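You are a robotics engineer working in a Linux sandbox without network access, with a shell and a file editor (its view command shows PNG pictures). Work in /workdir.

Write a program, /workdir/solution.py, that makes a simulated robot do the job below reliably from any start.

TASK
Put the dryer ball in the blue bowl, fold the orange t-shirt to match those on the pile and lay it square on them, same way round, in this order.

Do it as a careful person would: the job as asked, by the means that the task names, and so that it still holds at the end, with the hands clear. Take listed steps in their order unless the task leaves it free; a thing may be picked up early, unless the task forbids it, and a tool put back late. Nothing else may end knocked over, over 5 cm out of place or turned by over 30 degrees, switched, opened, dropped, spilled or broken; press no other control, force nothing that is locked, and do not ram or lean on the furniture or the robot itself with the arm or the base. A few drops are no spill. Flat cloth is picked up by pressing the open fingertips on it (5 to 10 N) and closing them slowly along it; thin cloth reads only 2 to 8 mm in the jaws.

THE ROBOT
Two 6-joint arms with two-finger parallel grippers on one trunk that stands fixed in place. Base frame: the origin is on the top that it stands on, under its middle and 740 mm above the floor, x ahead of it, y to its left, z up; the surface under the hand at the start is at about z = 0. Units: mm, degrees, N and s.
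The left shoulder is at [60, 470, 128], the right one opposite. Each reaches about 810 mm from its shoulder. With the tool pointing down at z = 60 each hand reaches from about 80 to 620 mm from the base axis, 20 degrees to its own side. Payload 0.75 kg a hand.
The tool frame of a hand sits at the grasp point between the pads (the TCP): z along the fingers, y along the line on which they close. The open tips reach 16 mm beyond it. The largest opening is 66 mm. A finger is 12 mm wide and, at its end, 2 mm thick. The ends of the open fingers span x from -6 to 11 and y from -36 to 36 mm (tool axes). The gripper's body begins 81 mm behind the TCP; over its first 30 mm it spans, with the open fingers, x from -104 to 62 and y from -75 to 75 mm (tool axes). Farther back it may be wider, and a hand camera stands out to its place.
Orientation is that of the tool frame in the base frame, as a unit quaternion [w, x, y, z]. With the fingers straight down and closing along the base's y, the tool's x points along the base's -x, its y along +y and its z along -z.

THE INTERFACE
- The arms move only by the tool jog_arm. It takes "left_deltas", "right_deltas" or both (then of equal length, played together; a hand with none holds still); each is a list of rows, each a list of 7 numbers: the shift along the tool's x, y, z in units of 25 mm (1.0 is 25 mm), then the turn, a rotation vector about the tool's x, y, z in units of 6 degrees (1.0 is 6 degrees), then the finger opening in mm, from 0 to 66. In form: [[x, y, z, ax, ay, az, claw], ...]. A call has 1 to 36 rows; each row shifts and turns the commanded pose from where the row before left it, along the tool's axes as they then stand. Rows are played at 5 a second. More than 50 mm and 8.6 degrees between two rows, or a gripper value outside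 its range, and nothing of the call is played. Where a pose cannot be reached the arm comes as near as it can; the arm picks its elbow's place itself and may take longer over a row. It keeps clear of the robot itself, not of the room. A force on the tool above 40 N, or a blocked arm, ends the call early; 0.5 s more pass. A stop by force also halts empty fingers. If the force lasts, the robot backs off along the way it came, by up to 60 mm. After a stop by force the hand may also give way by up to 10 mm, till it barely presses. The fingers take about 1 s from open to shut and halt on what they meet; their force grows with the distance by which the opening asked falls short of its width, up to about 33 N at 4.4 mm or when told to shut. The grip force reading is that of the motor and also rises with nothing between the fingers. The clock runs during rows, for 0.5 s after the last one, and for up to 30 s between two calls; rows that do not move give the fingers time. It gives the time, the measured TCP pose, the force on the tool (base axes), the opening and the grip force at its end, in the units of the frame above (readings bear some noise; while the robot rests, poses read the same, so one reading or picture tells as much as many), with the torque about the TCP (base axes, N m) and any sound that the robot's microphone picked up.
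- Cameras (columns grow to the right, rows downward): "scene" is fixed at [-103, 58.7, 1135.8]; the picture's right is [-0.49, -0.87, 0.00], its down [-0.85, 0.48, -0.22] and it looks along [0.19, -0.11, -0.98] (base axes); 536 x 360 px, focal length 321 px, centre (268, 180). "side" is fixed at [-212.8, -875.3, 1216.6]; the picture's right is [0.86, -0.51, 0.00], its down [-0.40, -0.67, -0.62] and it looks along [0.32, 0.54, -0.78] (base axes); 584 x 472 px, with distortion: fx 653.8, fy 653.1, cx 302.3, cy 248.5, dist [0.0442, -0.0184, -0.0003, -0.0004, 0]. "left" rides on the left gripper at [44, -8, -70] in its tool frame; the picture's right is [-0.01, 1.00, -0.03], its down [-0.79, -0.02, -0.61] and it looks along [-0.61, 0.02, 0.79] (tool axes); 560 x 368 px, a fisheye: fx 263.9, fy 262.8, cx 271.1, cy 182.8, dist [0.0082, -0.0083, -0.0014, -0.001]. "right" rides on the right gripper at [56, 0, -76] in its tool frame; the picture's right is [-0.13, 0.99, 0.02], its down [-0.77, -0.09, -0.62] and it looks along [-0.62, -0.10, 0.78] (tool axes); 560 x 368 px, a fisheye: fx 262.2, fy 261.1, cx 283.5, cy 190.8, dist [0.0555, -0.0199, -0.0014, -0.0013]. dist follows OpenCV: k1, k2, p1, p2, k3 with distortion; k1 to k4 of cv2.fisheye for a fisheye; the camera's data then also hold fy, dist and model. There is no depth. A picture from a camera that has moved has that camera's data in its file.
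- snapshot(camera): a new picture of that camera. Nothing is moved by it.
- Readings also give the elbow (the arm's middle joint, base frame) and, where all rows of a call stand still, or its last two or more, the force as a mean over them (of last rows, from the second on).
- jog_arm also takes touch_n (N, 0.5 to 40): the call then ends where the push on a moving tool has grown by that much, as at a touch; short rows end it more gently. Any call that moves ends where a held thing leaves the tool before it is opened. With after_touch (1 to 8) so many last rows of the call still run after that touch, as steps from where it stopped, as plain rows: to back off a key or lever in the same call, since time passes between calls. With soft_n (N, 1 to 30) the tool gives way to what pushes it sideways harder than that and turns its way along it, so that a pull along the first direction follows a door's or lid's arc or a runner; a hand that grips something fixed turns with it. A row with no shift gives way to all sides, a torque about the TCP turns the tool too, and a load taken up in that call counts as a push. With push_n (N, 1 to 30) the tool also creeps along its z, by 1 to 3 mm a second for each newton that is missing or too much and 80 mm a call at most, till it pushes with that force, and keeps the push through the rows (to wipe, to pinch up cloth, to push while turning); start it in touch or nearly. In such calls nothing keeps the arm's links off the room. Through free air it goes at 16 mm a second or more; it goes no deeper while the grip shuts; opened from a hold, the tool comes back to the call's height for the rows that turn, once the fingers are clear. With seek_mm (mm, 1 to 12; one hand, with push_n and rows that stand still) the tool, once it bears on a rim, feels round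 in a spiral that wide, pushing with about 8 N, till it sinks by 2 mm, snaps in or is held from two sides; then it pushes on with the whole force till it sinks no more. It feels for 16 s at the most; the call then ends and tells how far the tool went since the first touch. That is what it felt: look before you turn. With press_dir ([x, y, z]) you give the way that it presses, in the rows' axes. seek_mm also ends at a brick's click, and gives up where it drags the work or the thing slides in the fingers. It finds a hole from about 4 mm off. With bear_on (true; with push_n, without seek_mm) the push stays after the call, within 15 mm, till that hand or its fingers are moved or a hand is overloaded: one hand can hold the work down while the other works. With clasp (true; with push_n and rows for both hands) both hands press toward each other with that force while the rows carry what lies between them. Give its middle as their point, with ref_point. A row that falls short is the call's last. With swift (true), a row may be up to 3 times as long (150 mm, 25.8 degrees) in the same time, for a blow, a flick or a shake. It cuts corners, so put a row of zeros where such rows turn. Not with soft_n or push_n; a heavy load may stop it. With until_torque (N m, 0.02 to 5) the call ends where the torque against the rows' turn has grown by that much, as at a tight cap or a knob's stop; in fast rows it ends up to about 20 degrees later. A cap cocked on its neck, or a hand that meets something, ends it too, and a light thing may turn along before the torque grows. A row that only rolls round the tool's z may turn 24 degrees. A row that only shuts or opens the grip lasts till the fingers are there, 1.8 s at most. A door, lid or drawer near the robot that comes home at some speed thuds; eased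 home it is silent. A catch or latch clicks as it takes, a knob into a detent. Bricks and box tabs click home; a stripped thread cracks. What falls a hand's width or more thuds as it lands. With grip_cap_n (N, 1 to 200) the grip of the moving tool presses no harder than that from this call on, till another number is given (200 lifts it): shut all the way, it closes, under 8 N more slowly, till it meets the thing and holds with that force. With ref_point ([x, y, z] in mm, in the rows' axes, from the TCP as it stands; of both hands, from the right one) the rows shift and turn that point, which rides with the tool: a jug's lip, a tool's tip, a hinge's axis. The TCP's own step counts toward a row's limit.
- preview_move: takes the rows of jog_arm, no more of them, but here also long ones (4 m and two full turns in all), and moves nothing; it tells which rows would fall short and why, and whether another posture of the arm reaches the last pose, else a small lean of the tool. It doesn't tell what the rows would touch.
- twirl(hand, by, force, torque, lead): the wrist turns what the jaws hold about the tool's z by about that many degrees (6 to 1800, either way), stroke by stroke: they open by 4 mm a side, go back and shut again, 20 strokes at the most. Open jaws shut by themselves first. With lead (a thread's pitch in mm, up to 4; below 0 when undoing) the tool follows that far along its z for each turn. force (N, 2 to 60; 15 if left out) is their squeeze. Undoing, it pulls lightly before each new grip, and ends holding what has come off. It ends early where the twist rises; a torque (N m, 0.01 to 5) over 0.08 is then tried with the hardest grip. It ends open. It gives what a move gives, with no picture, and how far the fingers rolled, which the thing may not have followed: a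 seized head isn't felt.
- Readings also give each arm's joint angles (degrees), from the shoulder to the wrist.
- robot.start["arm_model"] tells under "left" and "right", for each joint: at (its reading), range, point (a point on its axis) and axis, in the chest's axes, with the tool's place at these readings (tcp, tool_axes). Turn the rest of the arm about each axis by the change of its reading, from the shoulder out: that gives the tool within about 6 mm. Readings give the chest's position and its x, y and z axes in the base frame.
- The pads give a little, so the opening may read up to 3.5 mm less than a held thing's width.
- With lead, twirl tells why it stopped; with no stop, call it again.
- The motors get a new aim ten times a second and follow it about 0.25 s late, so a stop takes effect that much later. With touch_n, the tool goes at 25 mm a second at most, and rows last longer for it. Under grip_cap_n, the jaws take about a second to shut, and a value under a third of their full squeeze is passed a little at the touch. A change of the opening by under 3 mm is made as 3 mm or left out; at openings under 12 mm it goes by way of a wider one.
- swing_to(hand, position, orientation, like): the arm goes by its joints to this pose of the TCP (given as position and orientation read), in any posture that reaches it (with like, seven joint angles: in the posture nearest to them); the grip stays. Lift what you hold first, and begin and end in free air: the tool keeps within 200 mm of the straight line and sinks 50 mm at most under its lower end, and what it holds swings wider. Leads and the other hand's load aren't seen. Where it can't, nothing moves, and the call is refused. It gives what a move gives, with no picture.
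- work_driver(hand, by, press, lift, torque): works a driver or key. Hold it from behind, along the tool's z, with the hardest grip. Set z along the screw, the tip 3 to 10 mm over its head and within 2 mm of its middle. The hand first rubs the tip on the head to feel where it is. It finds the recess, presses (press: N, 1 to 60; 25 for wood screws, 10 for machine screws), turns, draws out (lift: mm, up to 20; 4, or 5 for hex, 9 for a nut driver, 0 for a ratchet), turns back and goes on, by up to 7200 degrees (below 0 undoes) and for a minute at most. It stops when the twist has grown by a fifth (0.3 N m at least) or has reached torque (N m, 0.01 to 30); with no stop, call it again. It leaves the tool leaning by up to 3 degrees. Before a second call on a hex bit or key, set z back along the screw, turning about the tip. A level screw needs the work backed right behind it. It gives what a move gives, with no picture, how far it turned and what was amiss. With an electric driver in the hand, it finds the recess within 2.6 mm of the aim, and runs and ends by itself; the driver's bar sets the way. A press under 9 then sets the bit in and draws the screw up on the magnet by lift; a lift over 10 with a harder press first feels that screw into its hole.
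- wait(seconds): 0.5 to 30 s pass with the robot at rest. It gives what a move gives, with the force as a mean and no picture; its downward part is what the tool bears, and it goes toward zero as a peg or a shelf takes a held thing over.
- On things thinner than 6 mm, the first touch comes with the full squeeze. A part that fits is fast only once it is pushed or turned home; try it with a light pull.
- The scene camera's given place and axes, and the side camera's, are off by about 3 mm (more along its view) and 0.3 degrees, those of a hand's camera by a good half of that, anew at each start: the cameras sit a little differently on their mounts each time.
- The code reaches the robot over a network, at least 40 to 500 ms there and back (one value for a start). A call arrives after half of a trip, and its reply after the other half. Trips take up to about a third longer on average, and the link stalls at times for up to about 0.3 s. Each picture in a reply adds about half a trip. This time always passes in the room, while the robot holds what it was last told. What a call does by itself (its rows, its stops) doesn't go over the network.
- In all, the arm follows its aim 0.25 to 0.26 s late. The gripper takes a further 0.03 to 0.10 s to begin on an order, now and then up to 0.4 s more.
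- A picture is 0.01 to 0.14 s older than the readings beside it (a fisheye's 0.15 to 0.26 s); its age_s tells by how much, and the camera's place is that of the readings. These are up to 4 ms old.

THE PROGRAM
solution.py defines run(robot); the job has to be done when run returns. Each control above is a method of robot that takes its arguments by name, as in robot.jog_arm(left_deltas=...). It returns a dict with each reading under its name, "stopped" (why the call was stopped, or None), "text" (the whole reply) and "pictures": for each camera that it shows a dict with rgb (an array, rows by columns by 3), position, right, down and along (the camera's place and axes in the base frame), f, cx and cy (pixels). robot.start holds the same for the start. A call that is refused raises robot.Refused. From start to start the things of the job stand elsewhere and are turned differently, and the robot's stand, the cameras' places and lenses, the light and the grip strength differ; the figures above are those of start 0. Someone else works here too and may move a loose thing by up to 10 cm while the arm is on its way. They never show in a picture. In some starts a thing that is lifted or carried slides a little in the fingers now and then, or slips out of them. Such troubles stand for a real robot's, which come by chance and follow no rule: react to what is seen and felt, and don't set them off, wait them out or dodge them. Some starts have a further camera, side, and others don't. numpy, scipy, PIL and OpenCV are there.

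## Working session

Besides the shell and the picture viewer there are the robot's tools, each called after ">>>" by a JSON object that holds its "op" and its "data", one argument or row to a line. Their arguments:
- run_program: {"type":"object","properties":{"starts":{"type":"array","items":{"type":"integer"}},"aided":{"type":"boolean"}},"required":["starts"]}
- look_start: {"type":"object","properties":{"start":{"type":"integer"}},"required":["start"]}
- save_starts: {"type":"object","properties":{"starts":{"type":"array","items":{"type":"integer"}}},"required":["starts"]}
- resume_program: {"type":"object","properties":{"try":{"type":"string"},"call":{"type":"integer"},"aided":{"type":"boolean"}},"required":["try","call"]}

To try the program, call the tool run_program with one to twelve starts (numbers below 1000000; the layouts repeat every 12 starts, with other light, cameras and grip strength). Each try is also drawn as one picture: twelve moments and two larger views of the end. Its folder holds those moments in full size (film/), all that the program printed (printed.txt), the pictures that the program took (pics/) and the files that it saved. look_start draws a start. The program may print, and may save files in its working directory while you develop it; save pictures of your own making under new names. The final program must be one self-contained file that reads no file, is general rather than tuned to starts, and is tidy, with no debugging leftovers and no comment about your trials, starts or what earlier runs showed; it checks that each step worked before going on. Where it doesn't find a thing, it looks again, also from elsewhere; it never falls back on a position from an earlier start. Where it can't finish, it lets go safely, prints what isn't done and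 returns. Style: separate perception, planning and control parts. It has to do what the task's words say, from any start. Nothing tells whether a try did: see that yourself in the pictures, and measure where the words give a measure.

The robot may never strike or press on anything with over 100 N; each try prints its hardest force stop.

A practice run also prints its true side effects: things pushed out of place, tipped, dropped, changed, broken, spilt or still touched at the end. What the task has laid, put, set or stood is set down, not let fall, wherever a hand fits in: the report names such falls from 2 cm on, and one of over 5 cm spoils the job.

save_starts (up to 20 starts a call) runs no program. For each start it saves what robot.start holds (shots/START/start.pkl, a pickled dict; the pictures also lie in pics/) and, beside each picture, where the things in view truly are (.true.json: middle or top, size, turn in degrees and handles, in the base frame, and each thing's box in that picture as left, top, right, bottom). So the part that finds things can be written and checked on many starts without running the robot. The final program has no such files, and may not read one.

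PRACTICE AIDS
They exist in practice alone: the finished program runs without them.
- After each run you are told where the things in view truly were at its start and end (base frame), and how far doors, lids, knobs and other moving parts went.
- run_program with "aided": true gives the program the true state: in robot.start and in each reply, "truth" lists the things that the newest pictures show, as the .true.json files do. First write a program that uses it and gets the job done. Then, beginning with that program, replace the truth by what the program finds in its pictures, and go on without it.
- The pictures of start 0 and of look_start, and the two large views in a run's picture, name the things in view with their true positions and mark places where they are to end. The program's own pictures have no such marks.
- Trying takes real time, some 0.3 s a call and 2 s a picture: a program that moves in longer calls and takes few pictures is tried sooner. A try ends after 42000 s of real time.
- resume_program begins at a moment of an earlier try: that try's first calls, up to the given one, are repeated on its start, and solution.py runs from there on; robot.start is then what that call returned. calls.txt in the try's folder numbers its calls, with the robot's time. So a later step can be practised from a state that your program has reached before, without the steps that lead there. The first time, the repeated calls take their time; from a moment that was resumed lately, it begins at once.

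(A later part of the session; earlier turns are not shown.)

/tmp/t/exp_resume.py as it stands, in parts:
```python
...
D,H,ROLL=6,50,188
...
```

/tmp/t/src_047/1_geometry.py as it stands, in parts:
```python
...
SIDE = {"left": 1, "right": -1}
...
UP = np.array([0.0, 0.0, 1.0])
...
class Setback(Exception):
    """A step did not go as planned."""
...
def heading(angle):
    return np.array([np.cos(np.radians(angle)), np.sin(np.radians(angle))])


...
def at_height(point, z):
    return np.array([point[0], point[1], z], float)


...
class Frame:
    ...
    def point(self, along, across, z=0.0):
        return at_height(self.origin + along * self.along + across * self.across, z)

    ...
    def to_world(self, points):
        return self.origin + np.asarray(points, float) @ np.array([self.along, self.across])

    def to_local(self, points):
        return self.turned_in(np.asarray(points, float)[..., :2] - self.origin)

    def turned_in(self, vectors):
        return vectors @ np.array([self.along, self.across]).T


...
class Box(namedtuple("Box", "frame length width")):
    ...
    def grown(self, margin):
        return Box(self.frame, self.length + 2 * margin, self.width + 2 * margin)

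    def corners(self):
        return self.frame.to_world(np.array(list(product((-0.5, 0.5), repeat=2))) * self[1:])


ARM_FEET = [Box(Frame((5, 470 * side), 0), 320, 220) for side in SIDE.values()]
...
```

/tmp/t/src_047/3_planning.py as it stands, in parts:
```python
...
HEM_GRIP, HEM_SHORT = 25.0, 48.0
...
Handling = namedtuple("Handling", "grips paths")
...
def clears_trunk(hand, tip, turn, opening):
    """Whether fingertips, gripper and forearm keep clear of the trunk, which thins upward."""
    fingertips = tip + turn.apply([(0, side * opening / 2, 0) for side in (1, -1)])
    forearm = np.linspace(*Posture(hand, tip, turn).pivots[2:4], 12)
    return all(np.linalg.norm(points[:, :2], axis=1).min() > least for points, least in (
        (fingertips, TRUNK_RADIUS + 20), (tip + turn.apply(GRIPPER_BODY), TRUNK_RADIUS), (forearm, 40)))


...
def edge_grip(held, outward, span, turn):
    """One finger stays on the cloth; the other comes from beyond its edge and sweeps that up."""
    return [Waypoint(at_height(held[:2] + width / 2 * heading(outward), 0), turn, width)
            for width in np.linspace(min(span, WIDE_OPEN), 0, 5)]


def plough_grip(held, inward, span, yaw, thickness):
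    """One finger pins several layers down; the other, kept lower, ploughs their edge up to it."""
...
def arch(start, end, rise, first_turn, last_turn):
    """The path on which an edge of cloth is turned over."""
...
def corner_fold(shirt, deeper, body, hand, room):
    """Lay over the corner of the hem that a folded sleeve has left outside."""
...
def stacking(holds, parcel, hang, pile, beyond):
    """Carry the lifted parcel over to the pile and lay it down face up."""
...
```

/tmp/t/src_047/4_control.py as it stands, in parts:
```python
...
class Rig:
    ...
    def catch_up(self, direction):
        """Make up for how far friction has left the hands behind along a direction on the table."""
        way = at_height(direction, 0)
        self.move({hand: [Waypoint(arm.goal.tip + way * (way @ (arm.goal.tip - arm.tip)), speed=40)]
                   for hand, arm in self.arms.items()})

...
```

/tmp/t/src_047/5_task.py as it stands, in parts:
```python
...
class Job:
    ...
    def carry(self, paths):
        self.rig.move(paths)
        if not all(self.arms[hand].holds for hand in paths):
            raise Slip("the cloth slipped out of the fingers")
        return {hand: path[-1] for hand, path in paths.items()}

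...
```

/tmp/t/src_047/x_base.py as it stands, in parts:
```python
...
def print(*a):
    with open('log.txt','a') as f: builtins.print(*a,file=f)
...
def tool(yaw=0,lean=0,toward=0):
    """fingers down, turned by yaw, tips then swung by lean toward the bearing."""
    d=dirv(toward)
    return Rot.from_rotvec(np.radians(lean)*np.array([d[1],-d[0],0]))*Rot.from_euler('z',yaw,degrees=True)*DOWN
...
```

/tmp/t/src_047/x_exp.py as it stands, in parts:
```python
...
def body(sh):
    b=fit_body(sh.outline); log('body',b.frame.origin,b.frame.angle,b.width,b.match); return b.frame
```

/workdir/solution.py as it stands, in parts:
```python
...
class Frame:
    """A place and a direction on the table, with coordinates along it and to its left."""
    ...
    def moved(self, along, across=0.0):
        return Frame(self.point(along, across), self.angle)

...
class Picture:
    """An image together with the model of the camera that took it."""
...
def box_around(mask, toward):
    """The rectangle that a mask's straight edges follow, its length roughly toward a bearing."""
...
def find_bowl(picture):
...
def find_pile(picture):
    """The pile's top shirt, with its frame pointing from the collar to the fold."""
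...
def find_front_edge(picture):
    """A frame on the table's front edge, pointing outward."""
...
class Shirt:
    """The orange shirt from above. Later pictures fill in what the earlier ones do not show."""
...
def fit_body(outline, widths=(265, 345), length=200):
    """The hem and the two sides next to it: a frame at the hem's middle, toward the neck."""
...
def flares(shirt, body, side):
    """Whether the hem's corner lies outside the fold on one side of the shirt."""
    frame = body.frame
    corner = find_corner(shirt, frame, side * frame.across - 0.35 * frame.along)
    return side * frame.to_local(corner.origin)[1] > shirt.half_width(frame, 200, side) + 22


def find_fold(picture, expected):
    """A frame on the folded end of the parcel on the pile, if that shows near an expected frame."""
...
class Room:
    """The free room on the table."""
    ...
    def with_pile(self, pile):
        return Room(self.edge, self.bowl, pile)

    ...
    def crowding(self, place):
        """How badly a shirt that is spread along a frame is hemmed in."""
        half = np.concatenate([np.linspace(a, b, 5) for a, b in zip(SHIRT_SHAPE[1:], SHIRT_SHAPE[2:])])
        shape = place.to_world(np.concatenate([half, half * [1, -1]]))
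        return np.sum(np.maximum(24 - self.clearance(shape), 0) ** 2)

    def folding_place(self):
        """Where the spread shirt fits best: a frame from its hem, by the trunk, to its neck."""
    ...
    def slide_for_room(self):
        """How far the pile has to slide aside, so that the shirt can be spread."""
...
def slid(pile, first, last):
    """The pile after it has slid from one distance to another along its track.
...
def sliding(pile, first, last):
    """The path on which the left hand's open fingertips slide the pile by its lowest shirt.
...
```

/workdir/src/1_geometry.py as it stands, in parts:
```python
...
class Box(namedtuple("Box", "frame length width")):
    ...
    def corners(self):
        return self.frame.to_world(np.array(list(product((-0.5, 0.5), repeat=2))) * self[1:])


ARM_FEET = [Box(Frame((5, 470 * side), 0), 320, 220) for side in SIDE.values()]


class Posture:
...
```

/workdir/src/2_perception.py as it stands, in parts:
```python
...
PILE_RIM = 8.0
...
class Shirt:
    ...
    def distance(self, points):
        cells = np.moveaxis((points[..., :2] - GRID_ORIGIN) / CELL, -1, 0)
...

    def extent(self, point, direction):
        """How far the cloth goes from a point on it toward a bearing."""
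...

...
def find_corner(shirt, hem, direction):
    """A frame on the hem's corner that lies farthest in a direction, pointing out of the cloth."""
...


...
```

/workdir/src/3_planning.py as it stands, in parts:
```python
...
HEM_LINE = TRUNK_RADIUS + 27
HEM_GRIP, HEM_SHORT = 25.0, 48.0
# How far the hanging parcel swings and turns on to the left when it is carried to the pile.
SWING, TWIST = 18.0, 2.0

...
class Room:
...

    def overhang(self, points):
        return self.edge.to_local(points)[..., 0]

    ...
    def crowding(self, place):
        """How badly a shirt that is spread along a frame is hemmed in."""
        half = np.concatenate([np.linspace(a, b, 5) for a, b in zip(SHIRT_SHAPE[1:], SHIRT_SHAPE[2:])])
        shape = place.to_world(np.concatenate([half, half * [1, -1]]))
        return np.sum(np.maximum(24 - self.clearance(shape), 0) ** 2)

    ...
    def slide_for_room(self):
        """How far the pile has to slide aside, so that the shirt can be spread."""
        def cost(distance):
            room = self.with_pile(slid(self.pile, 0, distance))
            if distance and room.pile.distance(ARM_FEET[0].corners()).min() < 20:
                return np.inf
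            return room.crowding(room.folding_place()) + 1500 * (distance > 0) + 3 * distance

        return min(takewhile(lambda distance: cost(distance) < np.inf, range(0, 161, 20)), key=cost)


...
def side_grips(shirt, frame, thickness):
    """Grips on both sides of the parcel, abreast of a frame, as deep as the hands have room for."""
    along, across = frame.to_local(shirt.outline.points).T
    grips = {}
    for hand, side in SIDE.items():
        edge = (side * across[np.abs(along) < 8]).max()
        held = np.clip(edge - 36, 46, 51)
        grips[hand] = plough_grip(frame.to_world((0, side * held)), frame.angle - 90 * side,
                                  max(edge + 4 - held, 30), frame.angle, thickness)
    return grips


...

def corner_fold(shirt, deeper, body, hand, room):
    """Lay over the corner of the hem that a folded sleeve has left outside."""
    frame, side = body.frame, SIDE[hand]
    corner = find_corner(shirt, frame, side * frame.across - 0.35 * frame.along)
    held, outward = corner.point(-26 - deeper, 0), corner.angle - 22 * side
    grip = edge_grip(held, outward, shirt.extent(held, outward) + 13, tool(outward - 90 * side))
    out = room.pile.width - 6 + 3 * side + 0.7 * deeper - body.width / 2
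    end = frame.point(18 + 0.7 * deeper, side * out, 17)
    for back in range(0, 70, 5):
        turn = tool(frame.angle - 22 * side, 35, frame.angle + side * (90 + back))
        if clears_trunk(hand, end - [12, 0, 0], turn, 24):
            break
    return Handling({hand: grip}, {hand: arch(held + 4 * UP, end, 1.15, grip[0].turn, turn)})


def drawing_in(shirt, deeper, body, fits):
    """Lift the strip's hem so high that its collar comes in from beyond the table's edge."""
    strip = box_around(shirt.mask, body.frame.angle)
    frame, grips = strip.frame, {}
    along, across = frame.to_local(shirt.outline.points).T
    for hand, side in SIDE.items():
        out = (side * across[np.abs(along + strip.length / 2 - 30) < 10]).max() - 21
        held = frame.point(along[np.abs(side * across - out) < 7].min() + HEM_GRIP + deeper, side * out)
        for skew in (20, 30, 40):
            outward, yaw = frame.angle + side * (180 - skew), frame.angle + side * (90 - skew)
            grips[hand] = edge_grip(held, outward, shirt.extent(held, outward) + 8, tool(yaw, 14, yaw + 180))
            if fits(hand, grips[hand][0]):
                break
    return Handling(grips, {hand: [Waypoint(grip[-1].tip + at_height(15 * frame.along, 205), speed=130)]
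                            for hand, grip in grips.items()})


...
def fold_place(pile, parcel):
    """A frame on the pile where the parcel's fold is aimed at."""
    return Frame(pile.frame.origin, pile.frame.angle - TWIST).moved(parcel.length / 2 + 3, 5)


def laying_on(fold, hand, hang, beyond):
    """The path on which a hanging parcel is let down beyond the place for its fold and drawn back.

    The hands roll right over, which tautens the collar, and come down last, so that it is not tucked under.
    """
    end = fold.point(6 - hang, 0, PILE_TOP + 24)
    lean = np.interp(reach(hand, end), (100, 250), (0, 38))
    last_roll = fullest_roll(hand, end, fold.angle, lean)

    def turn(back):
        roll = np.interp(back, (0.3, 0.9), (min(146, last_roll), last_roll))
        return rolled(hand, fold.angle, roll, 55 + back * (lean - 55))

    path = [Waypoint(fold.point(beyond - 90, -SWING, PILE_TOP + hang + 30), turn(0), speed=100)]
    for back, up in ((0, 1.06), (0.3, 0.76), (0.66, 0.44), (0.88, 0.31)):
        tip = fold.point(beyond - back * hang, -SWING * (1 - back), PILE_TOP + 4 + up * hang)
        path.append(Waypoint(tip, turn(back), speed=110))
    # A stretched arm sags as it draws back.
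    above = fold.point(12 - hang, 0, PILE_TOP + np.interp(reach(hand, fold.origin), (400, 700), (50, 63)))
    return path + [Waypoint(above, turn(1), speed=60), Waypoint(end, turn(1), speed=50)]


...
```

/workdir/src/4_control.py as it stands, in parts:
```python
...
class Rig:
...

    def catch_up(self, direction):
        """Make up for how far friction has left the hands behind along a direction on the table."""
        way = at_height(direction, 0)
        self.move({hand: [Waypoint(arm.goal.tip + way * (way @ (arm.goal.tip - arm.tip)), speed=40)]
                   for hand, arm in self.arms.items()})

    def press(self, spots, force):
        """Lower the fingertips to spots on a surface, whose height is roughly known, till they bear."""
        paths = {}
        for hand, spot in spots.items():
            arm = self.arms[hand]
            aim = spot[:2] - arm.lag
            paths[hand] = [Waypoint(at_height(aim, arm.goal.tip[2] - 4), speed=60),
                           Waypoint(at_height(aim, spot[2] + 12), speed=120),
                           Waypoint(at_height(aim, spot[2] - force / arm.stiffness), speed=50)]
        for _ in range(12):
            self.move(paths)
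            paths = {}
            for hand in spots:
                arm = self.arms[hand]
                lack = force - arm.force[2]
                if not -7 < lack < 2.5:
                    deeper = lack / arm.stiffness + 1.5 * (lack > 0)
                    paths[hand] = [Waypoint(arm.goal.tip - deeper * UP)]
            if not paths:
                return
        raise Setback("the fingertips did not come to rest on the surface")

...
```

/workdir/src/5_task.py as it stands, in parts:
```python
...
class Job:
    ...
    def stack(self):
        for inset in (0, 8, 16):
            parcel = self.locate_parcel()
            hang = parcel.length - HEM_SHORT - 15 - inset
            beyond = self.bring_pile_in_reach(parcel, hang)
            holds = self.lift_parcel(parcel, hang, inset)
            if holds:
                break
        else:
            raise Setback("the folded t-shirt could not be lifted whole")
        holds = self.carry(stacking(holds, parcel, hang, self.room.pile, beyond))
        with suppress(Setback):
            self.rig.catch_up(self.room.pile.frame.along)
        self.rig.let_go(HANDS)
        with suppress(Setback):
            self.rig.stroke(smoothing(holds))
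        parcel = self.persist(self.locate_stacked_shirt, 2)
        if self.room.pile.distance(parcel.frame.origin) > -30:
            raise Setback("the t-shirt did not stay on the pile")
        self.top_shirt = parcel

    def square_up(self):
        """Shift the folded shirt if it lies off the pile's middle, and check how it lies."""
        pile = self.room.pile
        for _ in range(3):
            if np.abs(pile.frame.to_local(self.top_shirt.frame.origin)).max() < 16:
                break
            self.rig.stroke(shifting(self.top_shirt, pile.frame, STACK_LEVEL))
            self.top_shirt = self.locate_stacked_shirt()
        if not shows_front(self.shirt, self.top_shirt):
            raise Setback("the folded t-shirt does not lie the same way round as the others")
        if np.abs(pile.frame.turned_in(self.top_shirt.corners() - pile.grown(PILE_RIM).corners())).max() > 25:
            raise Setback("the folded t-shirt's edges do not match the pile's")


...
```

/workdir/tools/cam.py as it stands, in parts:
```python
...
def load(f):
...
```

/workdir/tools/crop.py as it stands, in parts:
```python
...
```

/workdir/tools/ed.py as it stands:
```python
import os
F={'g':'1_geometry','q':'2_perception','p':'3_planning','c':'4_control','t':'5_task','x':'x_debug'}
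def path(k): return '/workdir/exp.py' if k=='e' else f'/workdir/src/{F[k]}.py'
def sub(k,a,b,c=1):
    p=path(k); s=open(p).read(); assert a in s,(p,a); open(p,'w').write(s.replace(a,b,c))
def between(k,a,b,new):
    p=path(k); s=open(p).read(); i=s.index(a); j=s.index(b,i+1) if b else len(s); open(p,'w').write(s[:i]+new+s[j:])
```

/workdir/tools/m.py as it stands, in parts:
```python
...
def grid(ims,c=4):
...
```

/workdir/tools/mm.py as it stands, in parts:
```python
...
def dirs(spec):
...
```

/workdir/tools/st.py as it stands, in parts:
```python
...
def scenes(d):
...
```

```bash
cd /workdir/tools; cat > /tmp/t/ff.py <<'EOF'
import sys; sys.path.insert(0,'/workdir/tools'); sys.path.insert(0,'/workdir')
from st import *
import solution as S
for run,ns,F in (('046_start309',(223,226,229,232,235,251),S.Frame((312,268),2)),('048_start314',(266,271,288),S.Frame((400,310),2))):
    for n in ns:
        p=load(f'/workdir/runs/{run}/pics/{n}_scene.png')
        if not isinstance(p,S.Picture): p=S.Picture(p) if isinstance(p,dict) else p
        b=S.box_around(S.Shirt([p],74).mask,0)
        print(n,S.find_fold(p,F),b.frame.moved(b.length/2),int(b.length),int(b.width))
EOF
python /tmp/t/ff.py
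```

```text
223 None F([390.8 267.1],4.2) 88 178
226 F([320.8 270.8],3.1) F([346.1 263.6],-2.7) 137 158
229 F([339.4 261.2],-0.5) F([342.5 256.9],-4.1) 189 174
232 F([315.7 261.1],-2.9) F([316.9 260.6],-3.3) 212 179
235 F([313.7 261.1],-3.1) F([315.  260.6],-3.6) 219 180
251 F([312.1 263. ],-2.1) F([313.2 262.1],-0.7) 232 186
266 None F([335.5 -68.9],-33.7) 180 189
271 None F([484.6 278.9],-0.9) 135 212
288 None F([429.3 266.8],-8.4) 239 209
```

```bash
cd /workdir; grep "PROF\|found the pile\|beyond" runs/043_start309/log.txt | cut -c1-150 | tail -8; sed -n '/^def go(robot)/,$p' runs/046_start309/solution.py | tail -22 | cut -c1-220; for s in 312 313 316 317 318 319 320 321 322 323; do echo $s $(grep "PROF parcel" runs/047_start$s/log.txt | tail -1) $(grep "found the pile" runs/047_start$s/log.txt | tail -1| cut -c24-55) $(grep "beyond" runs/047_start$s/log.txt | tail -1) $(grep "PROF final" runs/047_start$s/log.txt); done
```

```text
found the pile Box(frame=F([202.  268.8],2.3), length=np.float64(214.0389259412247), width=np.float64(178.13113348961414))
PROF strip 74+75 88+89 88+91
PROF strip 76+73 88+87 88+91
PROF parcel L243 W187
PROF parcel L243 W187
found the pile Box(frame=F([202.  268.8],2.2), length=np.float64(214.0772205136176), width=np.float64(178.00023819487183))
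   beyond 40
PROF final L217 W186 a0 [ 6 -4]
        turn = rolled(hand, fold.angle, np.interp(back,(0.3,0.9),(146,ROLL)), 55 + back * (lean - 55))
        tip = fold.point(beyond - back * hang, -SWING * (1 - back), PILE_TOP + 4 + up * hang)
        path.append(Waypoint(tip, turn, speed=110))
    turn = rolled(hand, fold.angle, ROLL, lean)
    return path + [Waypoint(fold.point(D-hang,0,PILE_TOP+H+np.interp(reach(hand, fold.origin), (400, 700), (0, 12))), turn, speed=60), Waypoint(end, turn, speed=50)]
def go(robot):
    st=309 if robot.start['time_s']<300 else 302
    n,L,pf=CASES[st]
    j=resume(robot.r,f'043_start{st}',n); JOB.insert(0,j); rig=j.rig; rig.robot.rig=rig
    pile=Box(Frame(*pf),214,178); j.room=Room(Frame((460,0),0),Round(np.array([240.,-350]),60),pile)
    parcel=Box(Frame((300,0),0),L,185); hang=L-63
    holds={h:a.goal for h,a in j.arms.items()}
    P=stacking(holds,parcel,hang,pile,34)
    if STEPWISE:
        rig.move({h:p[:4] for h,p in P.items()})
        for i in range(4,len(P['left'])+1):
            for c in ('side','scene'): rig.picture(c)
            if i<len(P['left']): rig.move({h:p[i:i+1] for h,p in P.items()})
    else: rig.move(P)
    holds={h:p[-1] for h,p in P.items()}
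    rig.catch_up(pile.frame.along); rig.let_go(HANDS); rig.picture('side'); rig.stroke(smoothing(holds))
    final(j)
312 PROF parcel L235 W174 e=F([328.5 278.2],-13.7), length beyond 40 PROF final L232 W184 a-6 [-1 -1]
313 PROF parcel L233 W179 e=F([293.8 254.9],2.5), length=n beyond 40 PROF final L233 W184 a1 [0 5]
316 PROF parcel L237 W168 e=F([284.5 285.4],-7.2), length= beyond 40 PROF final L229 W174 a-7 [-10 5]
317 PROF parcel L239 W181 e=F([301.2 283.5],-6.3), length= beyond 40 PROF final L231 W195 a-5 [-3 6]
318 PROF parcel L233 W171 e=F([329.7 253.4],-0.3), length= beyond 28 PROF final L227 W175 a-2 [2 1]
319 PROF parcel L237 W179 e=F([322.1 287.9],-5.1), length= beyond 26 PROF final L239 W192 a2 [-1 8]
320 PROF parcel L243 W178 e=F([301.3 306. ],-15.6), length beyond 40 PROF final L236 W177 a3 [-2 2]
321 PROF parcel L236 W178 e=F([201.8 271.6],1.5), length=n beyond 40 PROF final L232 W189 a-4 [ 0 -2]
322 PROF parcel L231 W170 e=F([270.8 312.6],-9.4), length= beyond 40 PROF final L221 W179 a-3 [-7 1]
323 PROF parcel L236 W178 e=F([277.7 227.8],4.9), length=n beyond 40 PROF final L236 W186 a-2 [-6 6]
```

```bash
cd /workdir; cp src/2_perception.py /tmp/t/perception_with_find_fold.py; cp /tmp/t/src_047/2_perception.py src/; cat > /tmp/t/e2.py <<'EOF'
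import sys; sys.path.insert(0,'/workdir/tools')
from ed import *
# 1 hem caught in the lift
sub('p','''        held = np.clip(edge - 36, 46, 51)
        grips[hand] = plough_grip(frame.to_world((0, side * held)), frame.angle - 90 * side,
                                  max(edge + 4 - held, 30), frame.angle, thickness)''',
'''        grips[hand] = plough_grip(frame.to_world((0, side * SIDE_GRIP)), frame.angle - 90 * side,
                                  max(edge + 4 - SIDE_GRIP, 30), frame.angle, thickness)''')
sub('p','''HEM_GRIP, HEM_SHORT = 25.0, 48.0
# How far the hanging parcel swings and turns on to the left when it is carried to the pile.
SWING, TWIST = 18.0, 2.0''','''HEM_GRIP, HEM_SHORT, SIDE_GRIP = 25.0, 48.0, 46.0
# How far the hanging parcel swings on to the left when it is carried to the pile.
SWING = 18.0''')
sub('t','HEM_SHORT - 15 - inset','HEM_SHORT - 19 - inset')
# 3 laying
sub('p','Frame(pile.frame.origin, pile.frame.angle - TWIST).moved(parcel.length / 2 + 3, 5)','pile.frame.moved(parcel.length / 2 + 3, 3)')
sub('p','fold.point(6 - hang','fold.point(9 - hang'); sub('p','fold.point(12 - hang','fold.point(15 - hang')
between('c','    def catch_up','    def press','')
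sub('t','''        holds = self.carry(stacking(holds, parcel, hang, self.room.pile, beyond))
        with suppress(Setback):
            self.rig.catch_up(self.room.pile.frame.along)
''','''        holds = self.carry(stacking(holds, parcel, hang, self.room.pile, beyond))
''')
sub('t','''            if np.abs(pile.frame.to_local(self.top_shirt.frame.origin)).max() < 16:
''','''            if self.top_shirt.mismatch(self.top_shirt._replace(frame=pile.frame)) < 15:
''')
sub('t','np.abs(pile.frame.turned_in(self.top_shirt.corners() - pile.grown(PILE_RIM).corners())).max() > 25','self.top_shirt.mismatch(pile.grown(PILE_RIM)) > 25')
sub('g','''repeat=2))) * self[1:])
''','''repeat=2))) * self[1:])

    def mismatch(self, other):
        """How far the corners lie from another box's at most, along that box or across it."""
        return np.abs(other.frame.turned_in(self.corners() - other.corners())).max()
''')
EOF
python /tmp/t/e2.py; cat /tmp/t/audit.py
```

```text
import sys,re,glob,pickle,os,numpy as np,collections
sys.path.insert(0,'/workdir'); os.chdir('/tmp/t')
import solution as S
num=lambda s:[float(x) for x in re.findall(r'-?\d+\.?\d*',s.replace('float64',''))]
R=collections.defaultdict(list)
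for run in sys.argv[1:]:
  for d in sorted(glob.glob(f'/workdir/runs/{run}_*')):
    pile=bowl=stage=None; k=0; best={}
    for l in open(d+'/log.txt'):
        if l.startswith('found the pile'): v=num(l); pile=S.Box(S.Frame(v[:2],v[2]),229,189)
        if l.startswith('found the blue bowl Round'): v=num(l); bowl=S.Round(np.array(v[:2]),v[2])
        m=re.match(r'\[(\d+) \S+ (\S+) (.*)',l)
        if not m or pile is None: continue
        n,who=int(m[1]),m[2]
        if who.endswith('/take') or 'stroke' in who.split('/')[1:] or 'pick_ball' in who: stage=who
        if 'slide_pile' in who or 'stack' in who or 'final' in who or 'feel' in who or 'move_ball' in who or 'carry_ball' in who: stage=None
        if 'park' in who or not stage: continue
        st=pickle.load(open(f'{d}/st/{n}.pkl','rb'))
        for h in S.HANDS:
            if h[0]+'[' not in m[3].replace(' e[',''): continue
            cmd,op,off,inf,rd=st[h]; c=S.Calibration(h); c.offsets=off
            tip,turn=c.corrected(*rd)
            P=np.array([tip+turn.apply([0,s*(op/2+2+0.41*b),-b]) for s in(1,-1) for b in range(0,98,8)])
            for name,th,top in (('pile',pile,63),('bowl',bowl,38)):
                Q=P[P[:,2]<top]
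                if len(Q):
                    c=th.distance(Q).min(); key=(name,stage,h[0],tuple(np.int_(tip[:2]//60)))
                    if c<10 and c<best.get(key,(99,))[0]: best[key]=(c,n,np.int_(tip))
    for key,(c,n,t) in best.items(): print(d[-12:].replace('start',''),'L%d'%(int(d[-3:])%12),*key[:3],f'{c:.0f}',n,t)
```

```bash
cd /workdir/tools; cat pg.py | head -30; python pg.py 043+047 | cut -c1-150; grep -h "PROF strip" ../runs/047*/log.txt | awk 'NR%2==0' | tr '\n' ';'; grep -n "out = room" ../runs/038_start264/solution.py ../runs/037_start252/solution.py ../runs/039_start276/solution.py ../runs/043_start300/solution.py
```

```text
"""pg.py run:starts[+..]: top views from both hand cams before the plough grip, with where the fingers landed (green) and shut (red)"""
from st import *
import re,pickle
sys.path.insert(0,'/workdir'); import solution as S
def views(d):
    L=open(d+'/log.txt').read().split('\n'); idx=[i for i,l in enumerate(L) if 'lift_parcel/take' in l or 'go/take' in l]
    if not idx: return
    i=idx[-1]; N=lambda l:int(l[1:].split()[0]); n0=N(L[i]); k=[j for j in range(i,len(L)) if 'take/pinch' in L[j]][0]; n1=N(L[k])
    fs=sorted(glob.glob(d+'/pics/*.png')); cam=[f.split('_')[-1][:-4] for f in fs]
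    js=[k for k in range(len(fs)-4) if cam[k:k+5]==['scene','left','right','scene','side']] or [k for k in range(len(fs)-4) if cam[k:k+4]==['scene','left','right','side']][:1]
    j=js[-1]; ST=lambda n:pickle.load(open(f'{d}/st/{n}.pkl','rb')); out={}
    for h,f in zip(S.HANDS,fs[j+1:j+3]):
        c=S.Calibration(h); c.offsets=ST(n1)[h][2]; p=S.Picture(load(f)); p.displace(*c.error(*ST(n0)[h][4]))
        tip,turn=c.corrected(*ST(n1-1)[h][4]); op=ST(n1-1)[h][1]
        out[h]=(p,[tip+turn.apply([0,s*op/2,0]) for s in(1,-1)],c.corrected(*ST(n1)[h][4])[0])
    return out,re.findall(r'w[\d.]+',L[k])
if __name__=='__main__':
  ims=[]
  for r in sys.argv[1].split('+'):
    for d in dirs(r):
      v=views(d)
      if not v: continue
      for (h,(p,F,T)),w in zip(v[0].items(),v[1]):
        c=np.mean(F,0); xs=c[0]+70-np.arange(0,150,.75); ys=c[1]+55-np.arange(0,112,.75)
        P=np.dstack([*np.meshgrid(xs,ys,indexing='ij'),np.full((len(xs),len(ys)),12.)]); q=np.float32(p.project(P))
        t=cv2.remap(p.rgb,q[...,0],q[...,1],1); g=t.mean(2); g=np.clip((g-np.median(g))*4+140,0,255); t=np.uint8(np.dstack([g]*3))
        px=lambda a:(int((ys[0]-a[1])/.75),int((xs[0]-a[0])/.75))
        for a in F: cv2.line(t,px(a+[6,0,0]),px(a-[6,0,0]),(0,255,0),2)
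        cv2.circle(t,px(T),2,(0,0,255),-1); cv2.putText(t,d[-3:]+h[0]+' '+w,(2,196),0,0.42,(0,0,255),1); ims.append(t)
  cv2.imwrite('/workdir/v/a.png',grid(ims,12))
PROF strip 76+79 84+87 80+91;PROF strip 76+77 89+84 90+87;PROF strip 72+77 89+82 97+82;PROF strip 68+81 88+84 89+94;PROF strip 75+64 82+77 81+82;PROF strip 79+80 85+88 91+88;PROF strip 76+78 82+81 84+88;PROF strip 77+74 88+82 93+88;PROF strip 74+77 86+77 94+81;PROF strip 84+75 91+84 90+89;PROF strip 84+69 83+82 80+87;PROF strip 67+82 90+81 93+84;../runs/038_start264/solution.py:946:    out = room.pile.width + (6 if hand == HANDS[0] else -1) + 0.7 * deeper - body.width / 2
../runs/039_start276/solution.py:949:    out = room.pile.width - 6 + 3 * side + 0.7 * deeper - body.width / 2
../runs/043_start300/solution.py:969:    out = room.pile.width - 6 + 3 * side + 0.7 * deeper - body.width / 2
```

```bash
cd /workdir; cat > /tmp/t/e3.py <<'EOF'
import sys; sys.path.insert(0,'/workdir/tools')
from ed import *
between('p','def corner_fold','def drawing_in','''def corner_fold(shirt, deeper, body, hand, room):
    """Lay over the corner of the hem that a folded sleeve has left outside.

    Where the pile or the bowl leaves the outer finger no room, the grip moves up the side.
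    """
    frame, side = body.frame, SIDE[hand]
    corner = find_corner(shirt, frame, side * frame.across - 0.35 * frame.along)
    for shift in range(0, 81, 4):
        skew = max(22 - shift, 0)
        held = corner.point(-26 - deeper, 0) + at_height(shift * heading(corner.angle - 135 * side), 0)
        outward = corner.angle - (44 - skew) * side
        span = shirt.extent(held, outward) + 13
        if room.has_finger_room(held[:2] + span * heading(outward), outward):
            break
    else:
        raise Setback(f"there is no room beside the t-shirt's {hand} corner")
    grip = edge_grip(held, outward, span, tool(outward - 90 * side))
    out = room.pile.width - 3 + 4 * side + 0.7 * deeper - body.width / 2
    end = frame.point(18 + 0.7 * deeper + shift, side * out, 17)
    for back in range(0, 70, 5):
        turn = tool(frame.angle - skew * side, 35, frame.angle + side * (90 + back))
        if clears_trunk(hand, end - [12, 0, 0], turn, 24):
            break
    return Handling({hand: grip}, {hand: arch(held + 4 * UP, end, 1.15, grip[0].turn, turn)})


''')
sub('p','''    def overhang(self''','''    def has_finger_room(self, tip, outward):
        """Whether an open finger, which spreads outward toward the hand, can come down at a point."""
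        return self.bowl.distance(tip) > 10 and self.pile.distance(tip + 14 * heading(outward)) > PILE_RIM + 17

    def overhang(self''')
sub('p','''        """How badly a shirt that is spread along a frame is hemmed in."""''','''        """How badly a shirt that is spread along a frame, and a hand at its left corner, are hemmed in."""''')
sub('p','''np.concatenate([half, half * [1, -1]]))''','''np.concatenate([half, half * [1, -1], np.linspace((25, 180), (70, 180), 10)]))''')
sub('p','''distance(ARM_FEET[0].corners()).min() < 20''','''distance(ARM_FEET[0].corners()).min() < 10''')
sub('p','range(0, 161, 20)','range(0, 161, 10)')
EOF
python /tmp/t/e3.py; ./mk; python /tmp/t/pl.py > /tmp/t/pl.out; grep -c 'FAIL\|WRAP' /tmp/t/pl.out; cut -c1-100 /tmp/t/pl.out; python /tmp/t/audit.py 047 043
```

```text
unused ['START']
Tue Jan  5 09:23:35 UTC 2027
0
0 F([82.  0.],-1.0) F([323.3 291.2],-16.8) crowd 0 d0=0 s2[10,10][27,27] f[0,0][17,0] f[0,0][0,17] c
1 F([82. -4.],-4.0) F([292.2 245.1],-3.2) crowd 2 d0=0 s2[10,10][27,27] f[0,0][21,0] f[0,0][0,14] c[
2 F([82. -4.],1.0) F([296.  285.4],-10.9) crowd 0 d0=0 s2[10,10][27,27] f[0,0][17,0] f[0,0][0,18] c[
3 F([103. -40.],-7.0) F([241.8 217.1],9.7) crowd 5639 d0=20 s2[10,10][27,27] f[3,0][27,0] f[0,0][0,1
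4 F([94.6 36. ],-3.0) F([280.2 289.2],-9.2) crowd 669 d0=0 s2[10,10][27,27] f[0,0][17,0] f[0,0][0,22
5 F([ 83.4 -12. ],-3.0) F([302.8 285.3],-11.3) crowd 3 d0=0 s2[10,10][27,27] f[0,0][22,0] f[0,0][0,1
6 F([82.  0.],-2.0) F([315.9 255.6],-7.7) crowd 0 d0=0 s2[10,10][27,27] f[0,0][19,0] f[0,0][0,16] c[
7 F([91.8 32. ],-4.0) F([316.4 272.7],-11.6) crowd 12 d0=0 s2[10,10][27,27] f[0,0][18,0] f[0,0][0,18
8 F([82.  0.],-1.0) F([290.7 306.5],-17.8) crowd 0 d0=0 s2[10,10][27,27] f[0,0][17,0] f[0,0][0,17] c
9 F([ 94.6 -28. ],-1.0) F([204.2 261. ],-0.5) crowd 2 d0=0 s2[10,10][27,27] f[0,0][23,0] f[0,0][0,16
10 F([ 83.4 -12. ],-2.0) F([278.5 304.3],-12.5) crowd 5 d0=0 s2[10,10][27,27] f[0,0][20,0] f[0,0][0,
11 F([ 83.4 -12. ],0.0) F([282.  228.9],2.0) crowd 2 d0=0 s2[10,10][27,27] f[0,0][18,0] f[0,0][0,17]
12 F([103. -40.],-5.0) F([230.  205.2],16.0) crowd 9846 d0=110 s2[10,10][27,27] f[2,0][25,0] f[0,0][
047_314 L2 pile handle/take l 7 111 [406 213   2]
047_315 L3 pile handle/take l -28 118 [168 110   0]
047_321 L9 pile handle/take l -5 126 [147 134   0]
043_303 L3 pile handle/take l -15 119 [160 107   8]
043_309 L9 pile handle/take l 0 120 [131 127   3]
```

```bash
cd /workdir; for d in 037_start255 038_start267 039_start279 042_start291 043_start303 047_start315; do echo $d; grep "found the pile\|^body\|table's edge" runs/$d/log.txt | sed -E 's/np.float64//g; s/([0-9]\.[0-9])[0-9]*/\1/g' | cut -c1-70 | uniq | awk '{printf "%s | ",$0} END{print ""}' | sed 's/found the //g; s/Box(frame=//g; s/Body(frame=//g; s/, length[^|]*//g'; done; rm -f v/a.png; cd tools; python st.py 047:315,321 : 2.2 4
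```

```text
037_start255
pile F([232.5 252.6],17.2)| table's edge F([461.9  44.5],5.5) | pile F([232.6 252.7],17.2)| table's edge F([461.9  44.5],5.5) | body None | body F([430.1 -53.3],178.0), width=(310.5), match=(0.8)) | body F([430.2 -55.7],177.0), width=(309.4), match=(0.8)) | body F([ 71.2 -36.3],-1.0), width=(314.3), match=(0.9)) | body F([ 65.7 -29.4],-2.0), width=(315.4), match=(0.9)) | pile F([232.6 252.7],17.2)| pile F([239.5 209.9],5.6)| 
038_start267
pile F([221.6 246.4],17.5)| table's edge F([452.3  39.6],5.0) | pile F([221.8 246.4],17.5)| table's edge F([452.3  39.6],5.0) | body None | body F([423.7 -38.1],-178.0), width=(307.2), match=(0.8)) | body F([423.6 -38.1],-178.0), width=(307.3), match=(0.8)) | body F([ 84.9 -39.3],-5.0), width=(313.8), match=(0.8)) | body F([ 81.9 -39.8],-4.0), width=(316.6), match=(0.9)) | pile F([221.7 246.2],17.5)| pile F([231.1 203.7],13.0)| 
039_start279
pile F([227.5 252.2],17.5)| table's edge F([455.9  43.9],5.5) | pile F([227.5 252.3],17.4)| table's edge F([455.9  43.9],5.5) | body None | body F([429.1 -46.9],177.0), width=(303.9), match=(0.8)) | body F([429.1 -47. ],177.0), width=(304.2), match=(0.8)) | body F([ 90.2 -38.4],-4.0), width=(311.0), match=(0.9)) | body F([ 86.4 -29.8],-5.0), width=(314.4), match=(0.9)) | pile F([227.8 252.4],17.5)| pile F([235.3 211.5],9.5)| 
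042_start291
pile F([233.  246.6],17.3)| table's edge F([460.2  40.3],5.0) | pile F([233.4 246.7],17.2)| table's edge F([460.2  40.3],5.0) | body None | body F([433.6 -43.4],-178.0), width=(307.4), match=(0.9)) | body F([433.6 -43.5],-178.0), width=(307.3), match=(0.9)) | body F([ 95.7 -29. ],-3.0), width=(315.5), match=(0.9)) | body F([ 91.4 -27.5],-3.0), width=(318.4), match=(0.9)) | pile F([236.8 249.3],15.0)| pile F([243.8 221. ],9.9)| 
043_start303
pile F([236.6 250. ],17.4)| table's edge F([467.8  45. ],5.5) | pile F([236.6 250. ],17.5)| table's edge F([467.8  45. ],5.5) | pile F([236.6 250. ],17.4)| table's edge F([467.8  45. ],5.5) | body None | body F([437.1 -48.8],179.0), width=(315.0), match=(0.9)) | body F([437.2 -49. ],179.0), width=(314.8), match=(0.9)) | body F([ 98.9 -35.9],-3.0), width=(316.1), match=(0.9)) | body F([ 94.9 -27.5],-4.0), width=(321.3), match=(0.9)) | pile F([242.2 245.9],14.3)| pile F([236.4 211.9],4.8)| 
047_start315
pile F([232.3 244.3],17.4)| table's edge F([461.9  44.5],5.5) | pile F([232.3 244.3],17.5)| table's edge F([461.9  44.5],5.5) | pile F([232.3 244.4],17.4)| table's edge F([461.9  44.5],5.5) | body None | body F([439.2 -42.7],-177.0), width=(309.7), match=(0.8)) | body F([439.3 -42.7],-177.0), width=(309.7), match=(0.8)) | body F([ 90.9 -35.1],-2.0), width=(309.5), match=(0.9)) | body F([ 88.8 -29.5],-3.0), width=(313.7), match=(0.9)) | pile F([267.7 254.3],6.0)| 
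```

View /workdir/v/a.png

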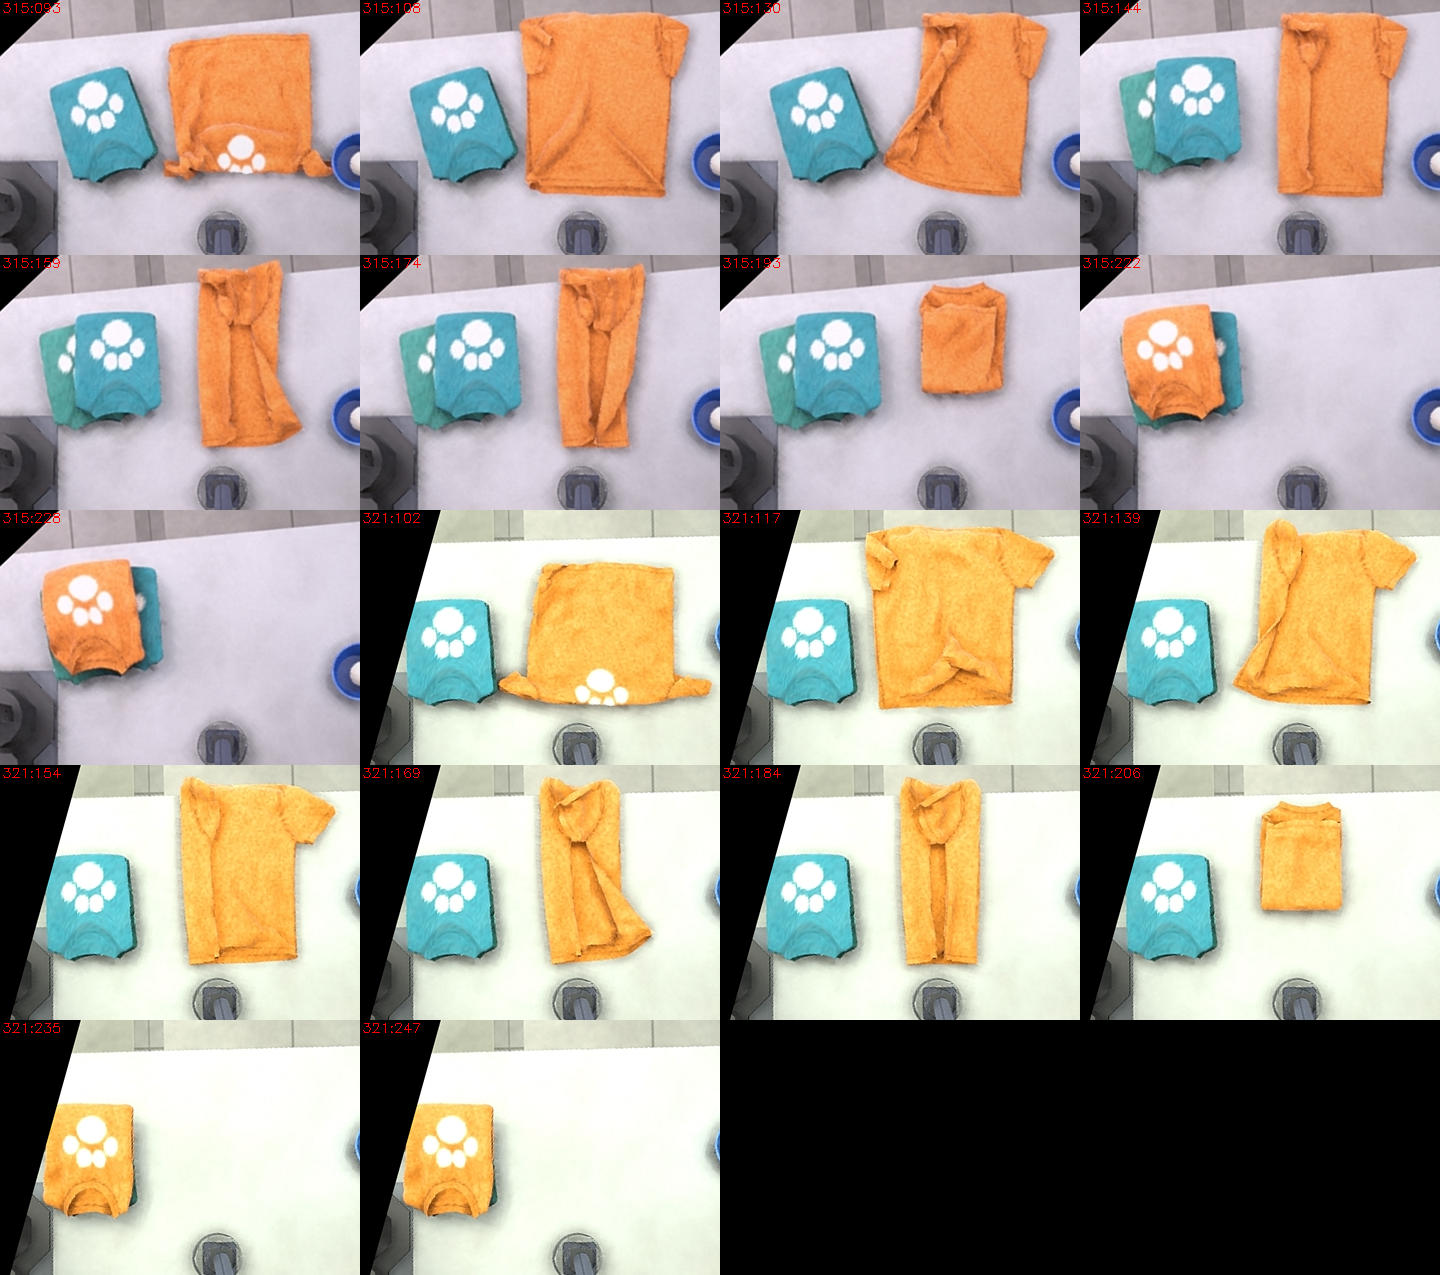

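```bash
cd /workdir/tools; cat > /tmp/t/cc.py <<'EOF'
import sys; sys.path.insert(0,'/workdir/tools'); sys.path.insert(0,'/workdir')
from st import *
import solution as S
S.log=lambda *a:0
ims=[]
for r in sys.argv[1].split('+'):
  for d in dirs(r):
    fs=scenes(d); P=[S.Picture(load(f)) for f in fs[:7]]
    room=S.Room(S.find_front_edge(P[0]),S.find_bowl(P[0]) or S.find_bowl(P[3]),S.find_pile(P[0]))  if S.find_pile(P[0]) and (S.find_bowl(P[0]) or S.find_bowl(P[3])) else None
    if not room: print(d[-3:],'no room'); continue
    d0=room.slide_for_room(); r2=room.with_pile(S.slid(room.pile,0,d0))
    out=[d[-3:],'L%d'%(int(d[-3:])%12),room.folding_place(),int(room.crowding(room.folding_place())),'slide',d0,r2.folding_place(),int(r2.crowding(r2.folding_place()))]
    body=S.fit_body(S.Shirt([P[1]]).outline)
    for h,k in (('left',2),('right',4)):
        sh=S.Shirt([P[k]])
        if not body or not S.flares(sh,body,S.SIDE[h]): continue
        try: H=S.corner_fold(sh,0,body,h,room); s=body.frame.to_local(H.paths[h][-1].tip)[0]-18; out+=[h,int(round(s))]
        except S.Setback as e: out.append(e); continue
        if s>1:
            t=top(load(fs[k]),0,-40,520,-310,480,1.6,False); g=H.grips[h][0]
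            for q in (1,-1):
                a=g.tip+g.turn.apply([0,q*g.opening/2,0]); cv2.circle(t,(int((480-a[1])/1.6),int((520-a[0])/1.6)),3,(0,0,255),-1)
            a=H.paths[h][-1].tip; cv2.circle(t,(int((480-a[1])/1.6),int((520-a[0])/1.6)),3,(255,0,0),-1); ims.append(t)
    print(*out)
if ims: cv2.imwrite('/workdir/v/a.png',grid(ims,3))
EOF
rm -f ../v/a.png; python /tmp/t/cc.py 047+043:303,304,307,309+042:291,295,297+039:279
```

```text
312 L0 F([82.  0.],-1.0) 0 slide 0 F([82.  0.],-1.0) 0 left 0 right 0
313 L1 F([82.  0.],-4.0) 1 slide 0 F([82.  0.],-4.0) 1 left 0 right 0
314 L2 F([82.  0.],0.0) 0 slide 0 F([82.  0.],0.0) 0 left 0 right 0
315 L3 F([103. -40.],6.0) 9433 slide 30 F([103. -40.],-7.0) 358 left 36 right 0
316 L4 F([94.6 36. ],-3.0) 606 slide 0 F([94.6 36. ],-3.0) 606 left 0 right 0
317 L5 F([ 83.4 -12. ],-3.0) 0 slide 0 F([ 83.4 -12. ],-3.0) 0 left 0 right 0
318 no room
319 L7 F([97.4 40. ],-4.0) 68 slide 0 F([97.4 40. ],-4.0) 68 left 0 right 0
320 L8 F([82.  0.],-1.0) 0 slide 0 F([82.  0.],-1.0) 0 left 0 right 0
321 no room
322 L10 F([82. -4.],-3.0) 3 slide 0 F([82. -4.],-3.0) 3 left 0
323 L11 F([ 86.2 -16. ],0.0) 9 slide 0 F([ 86.2 -16. ],0.0) 9 left 0 right 0
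303 L3 F([103. -40.],5.0) 6446 slide 20 F([103. -40.],-7.0) 1175 left 36 right 0
304 L4 F([100.2  44. ],-3.0) 480 slide 0 F([100.2  44. ],-3.0) 480 left 0 right 0
307 L7 F([94.6 36. ],-5.0) 19 slide 0 F([94.6 36. ],-5.0) 19 left 0 right 0
309 L9 F([ 97.4 -32. ],-2.0) 13 slide 0 F([ 97.4 -32. ],-2.0) 13 left 12 right 0
291 L3 F([103. -40.],6.0) 8050 slide 30 F([103. -40.],-7.0) 190 left 20 right 0
295 L7 F([94.6 36. ],-4.0) 23 slide 0 F([94.6 36. ],-4.0) 23 left 0 right 0
297 no room
279 L3 F([103. -40.],-7.0) 6610 slide 20 F([103. -40.],-7.0) 909 left 12 right 0
```

View /workdir/v/a.png

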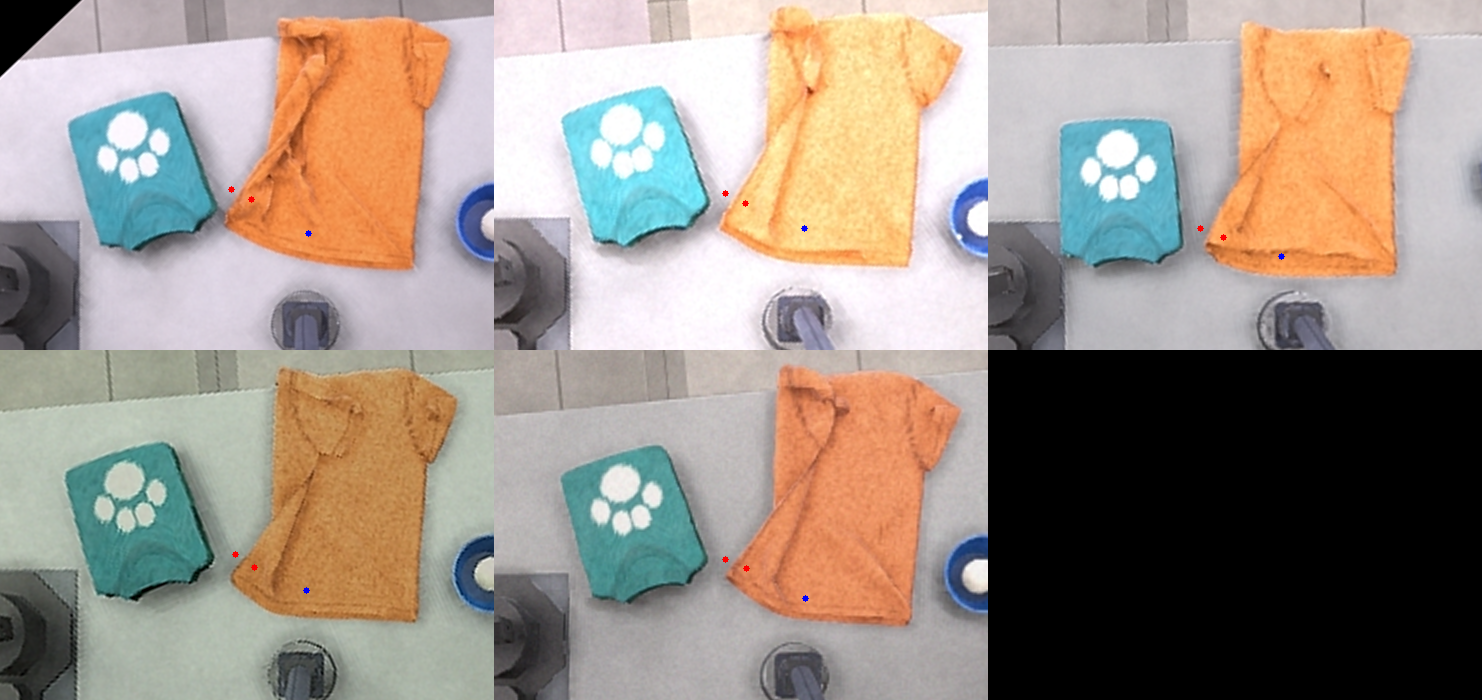

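```bash
cd /workdir/tools; cat > /tmp/t/cs.py <<'EOF'
import sys; sys.path.insert(0,'/workdir/tools'); sys.path.insert(0,'/workdir')
from st import *
import solution as S
S.log=lambda *a:0
ims=[]
for r in sys.argv[1].split('+'):
  for d in dirs(r):
    f=sorted(glob.glob(d+'/pics/*scene.png'))[2]; P=S.Picture(load(f)); pile=S.find_pile(P); sh=S.Shirt([P])
    t=top(load(f),0,-40,520,-310,480,1.6,False)
    for g in S.sliding(pile,0,30):
        for q in (1,-1):
            a=g.tip+g.turn.apply([0,q*g.opening/2,0]); cv2.circle(t,(int((480-a[1])/1.6),int((520-a[0])/1.6)),2,(0,0,255),-1)
    ims.append(t)
cv2.imwrite('/workdir/v/a.png',grid(ims,3))
EOF
rm -f ../v/a.png; python /tmp/t/cs.py 047:315+043:303+042:291+039:279+038:267+037:255
```

```text
(no output)
```

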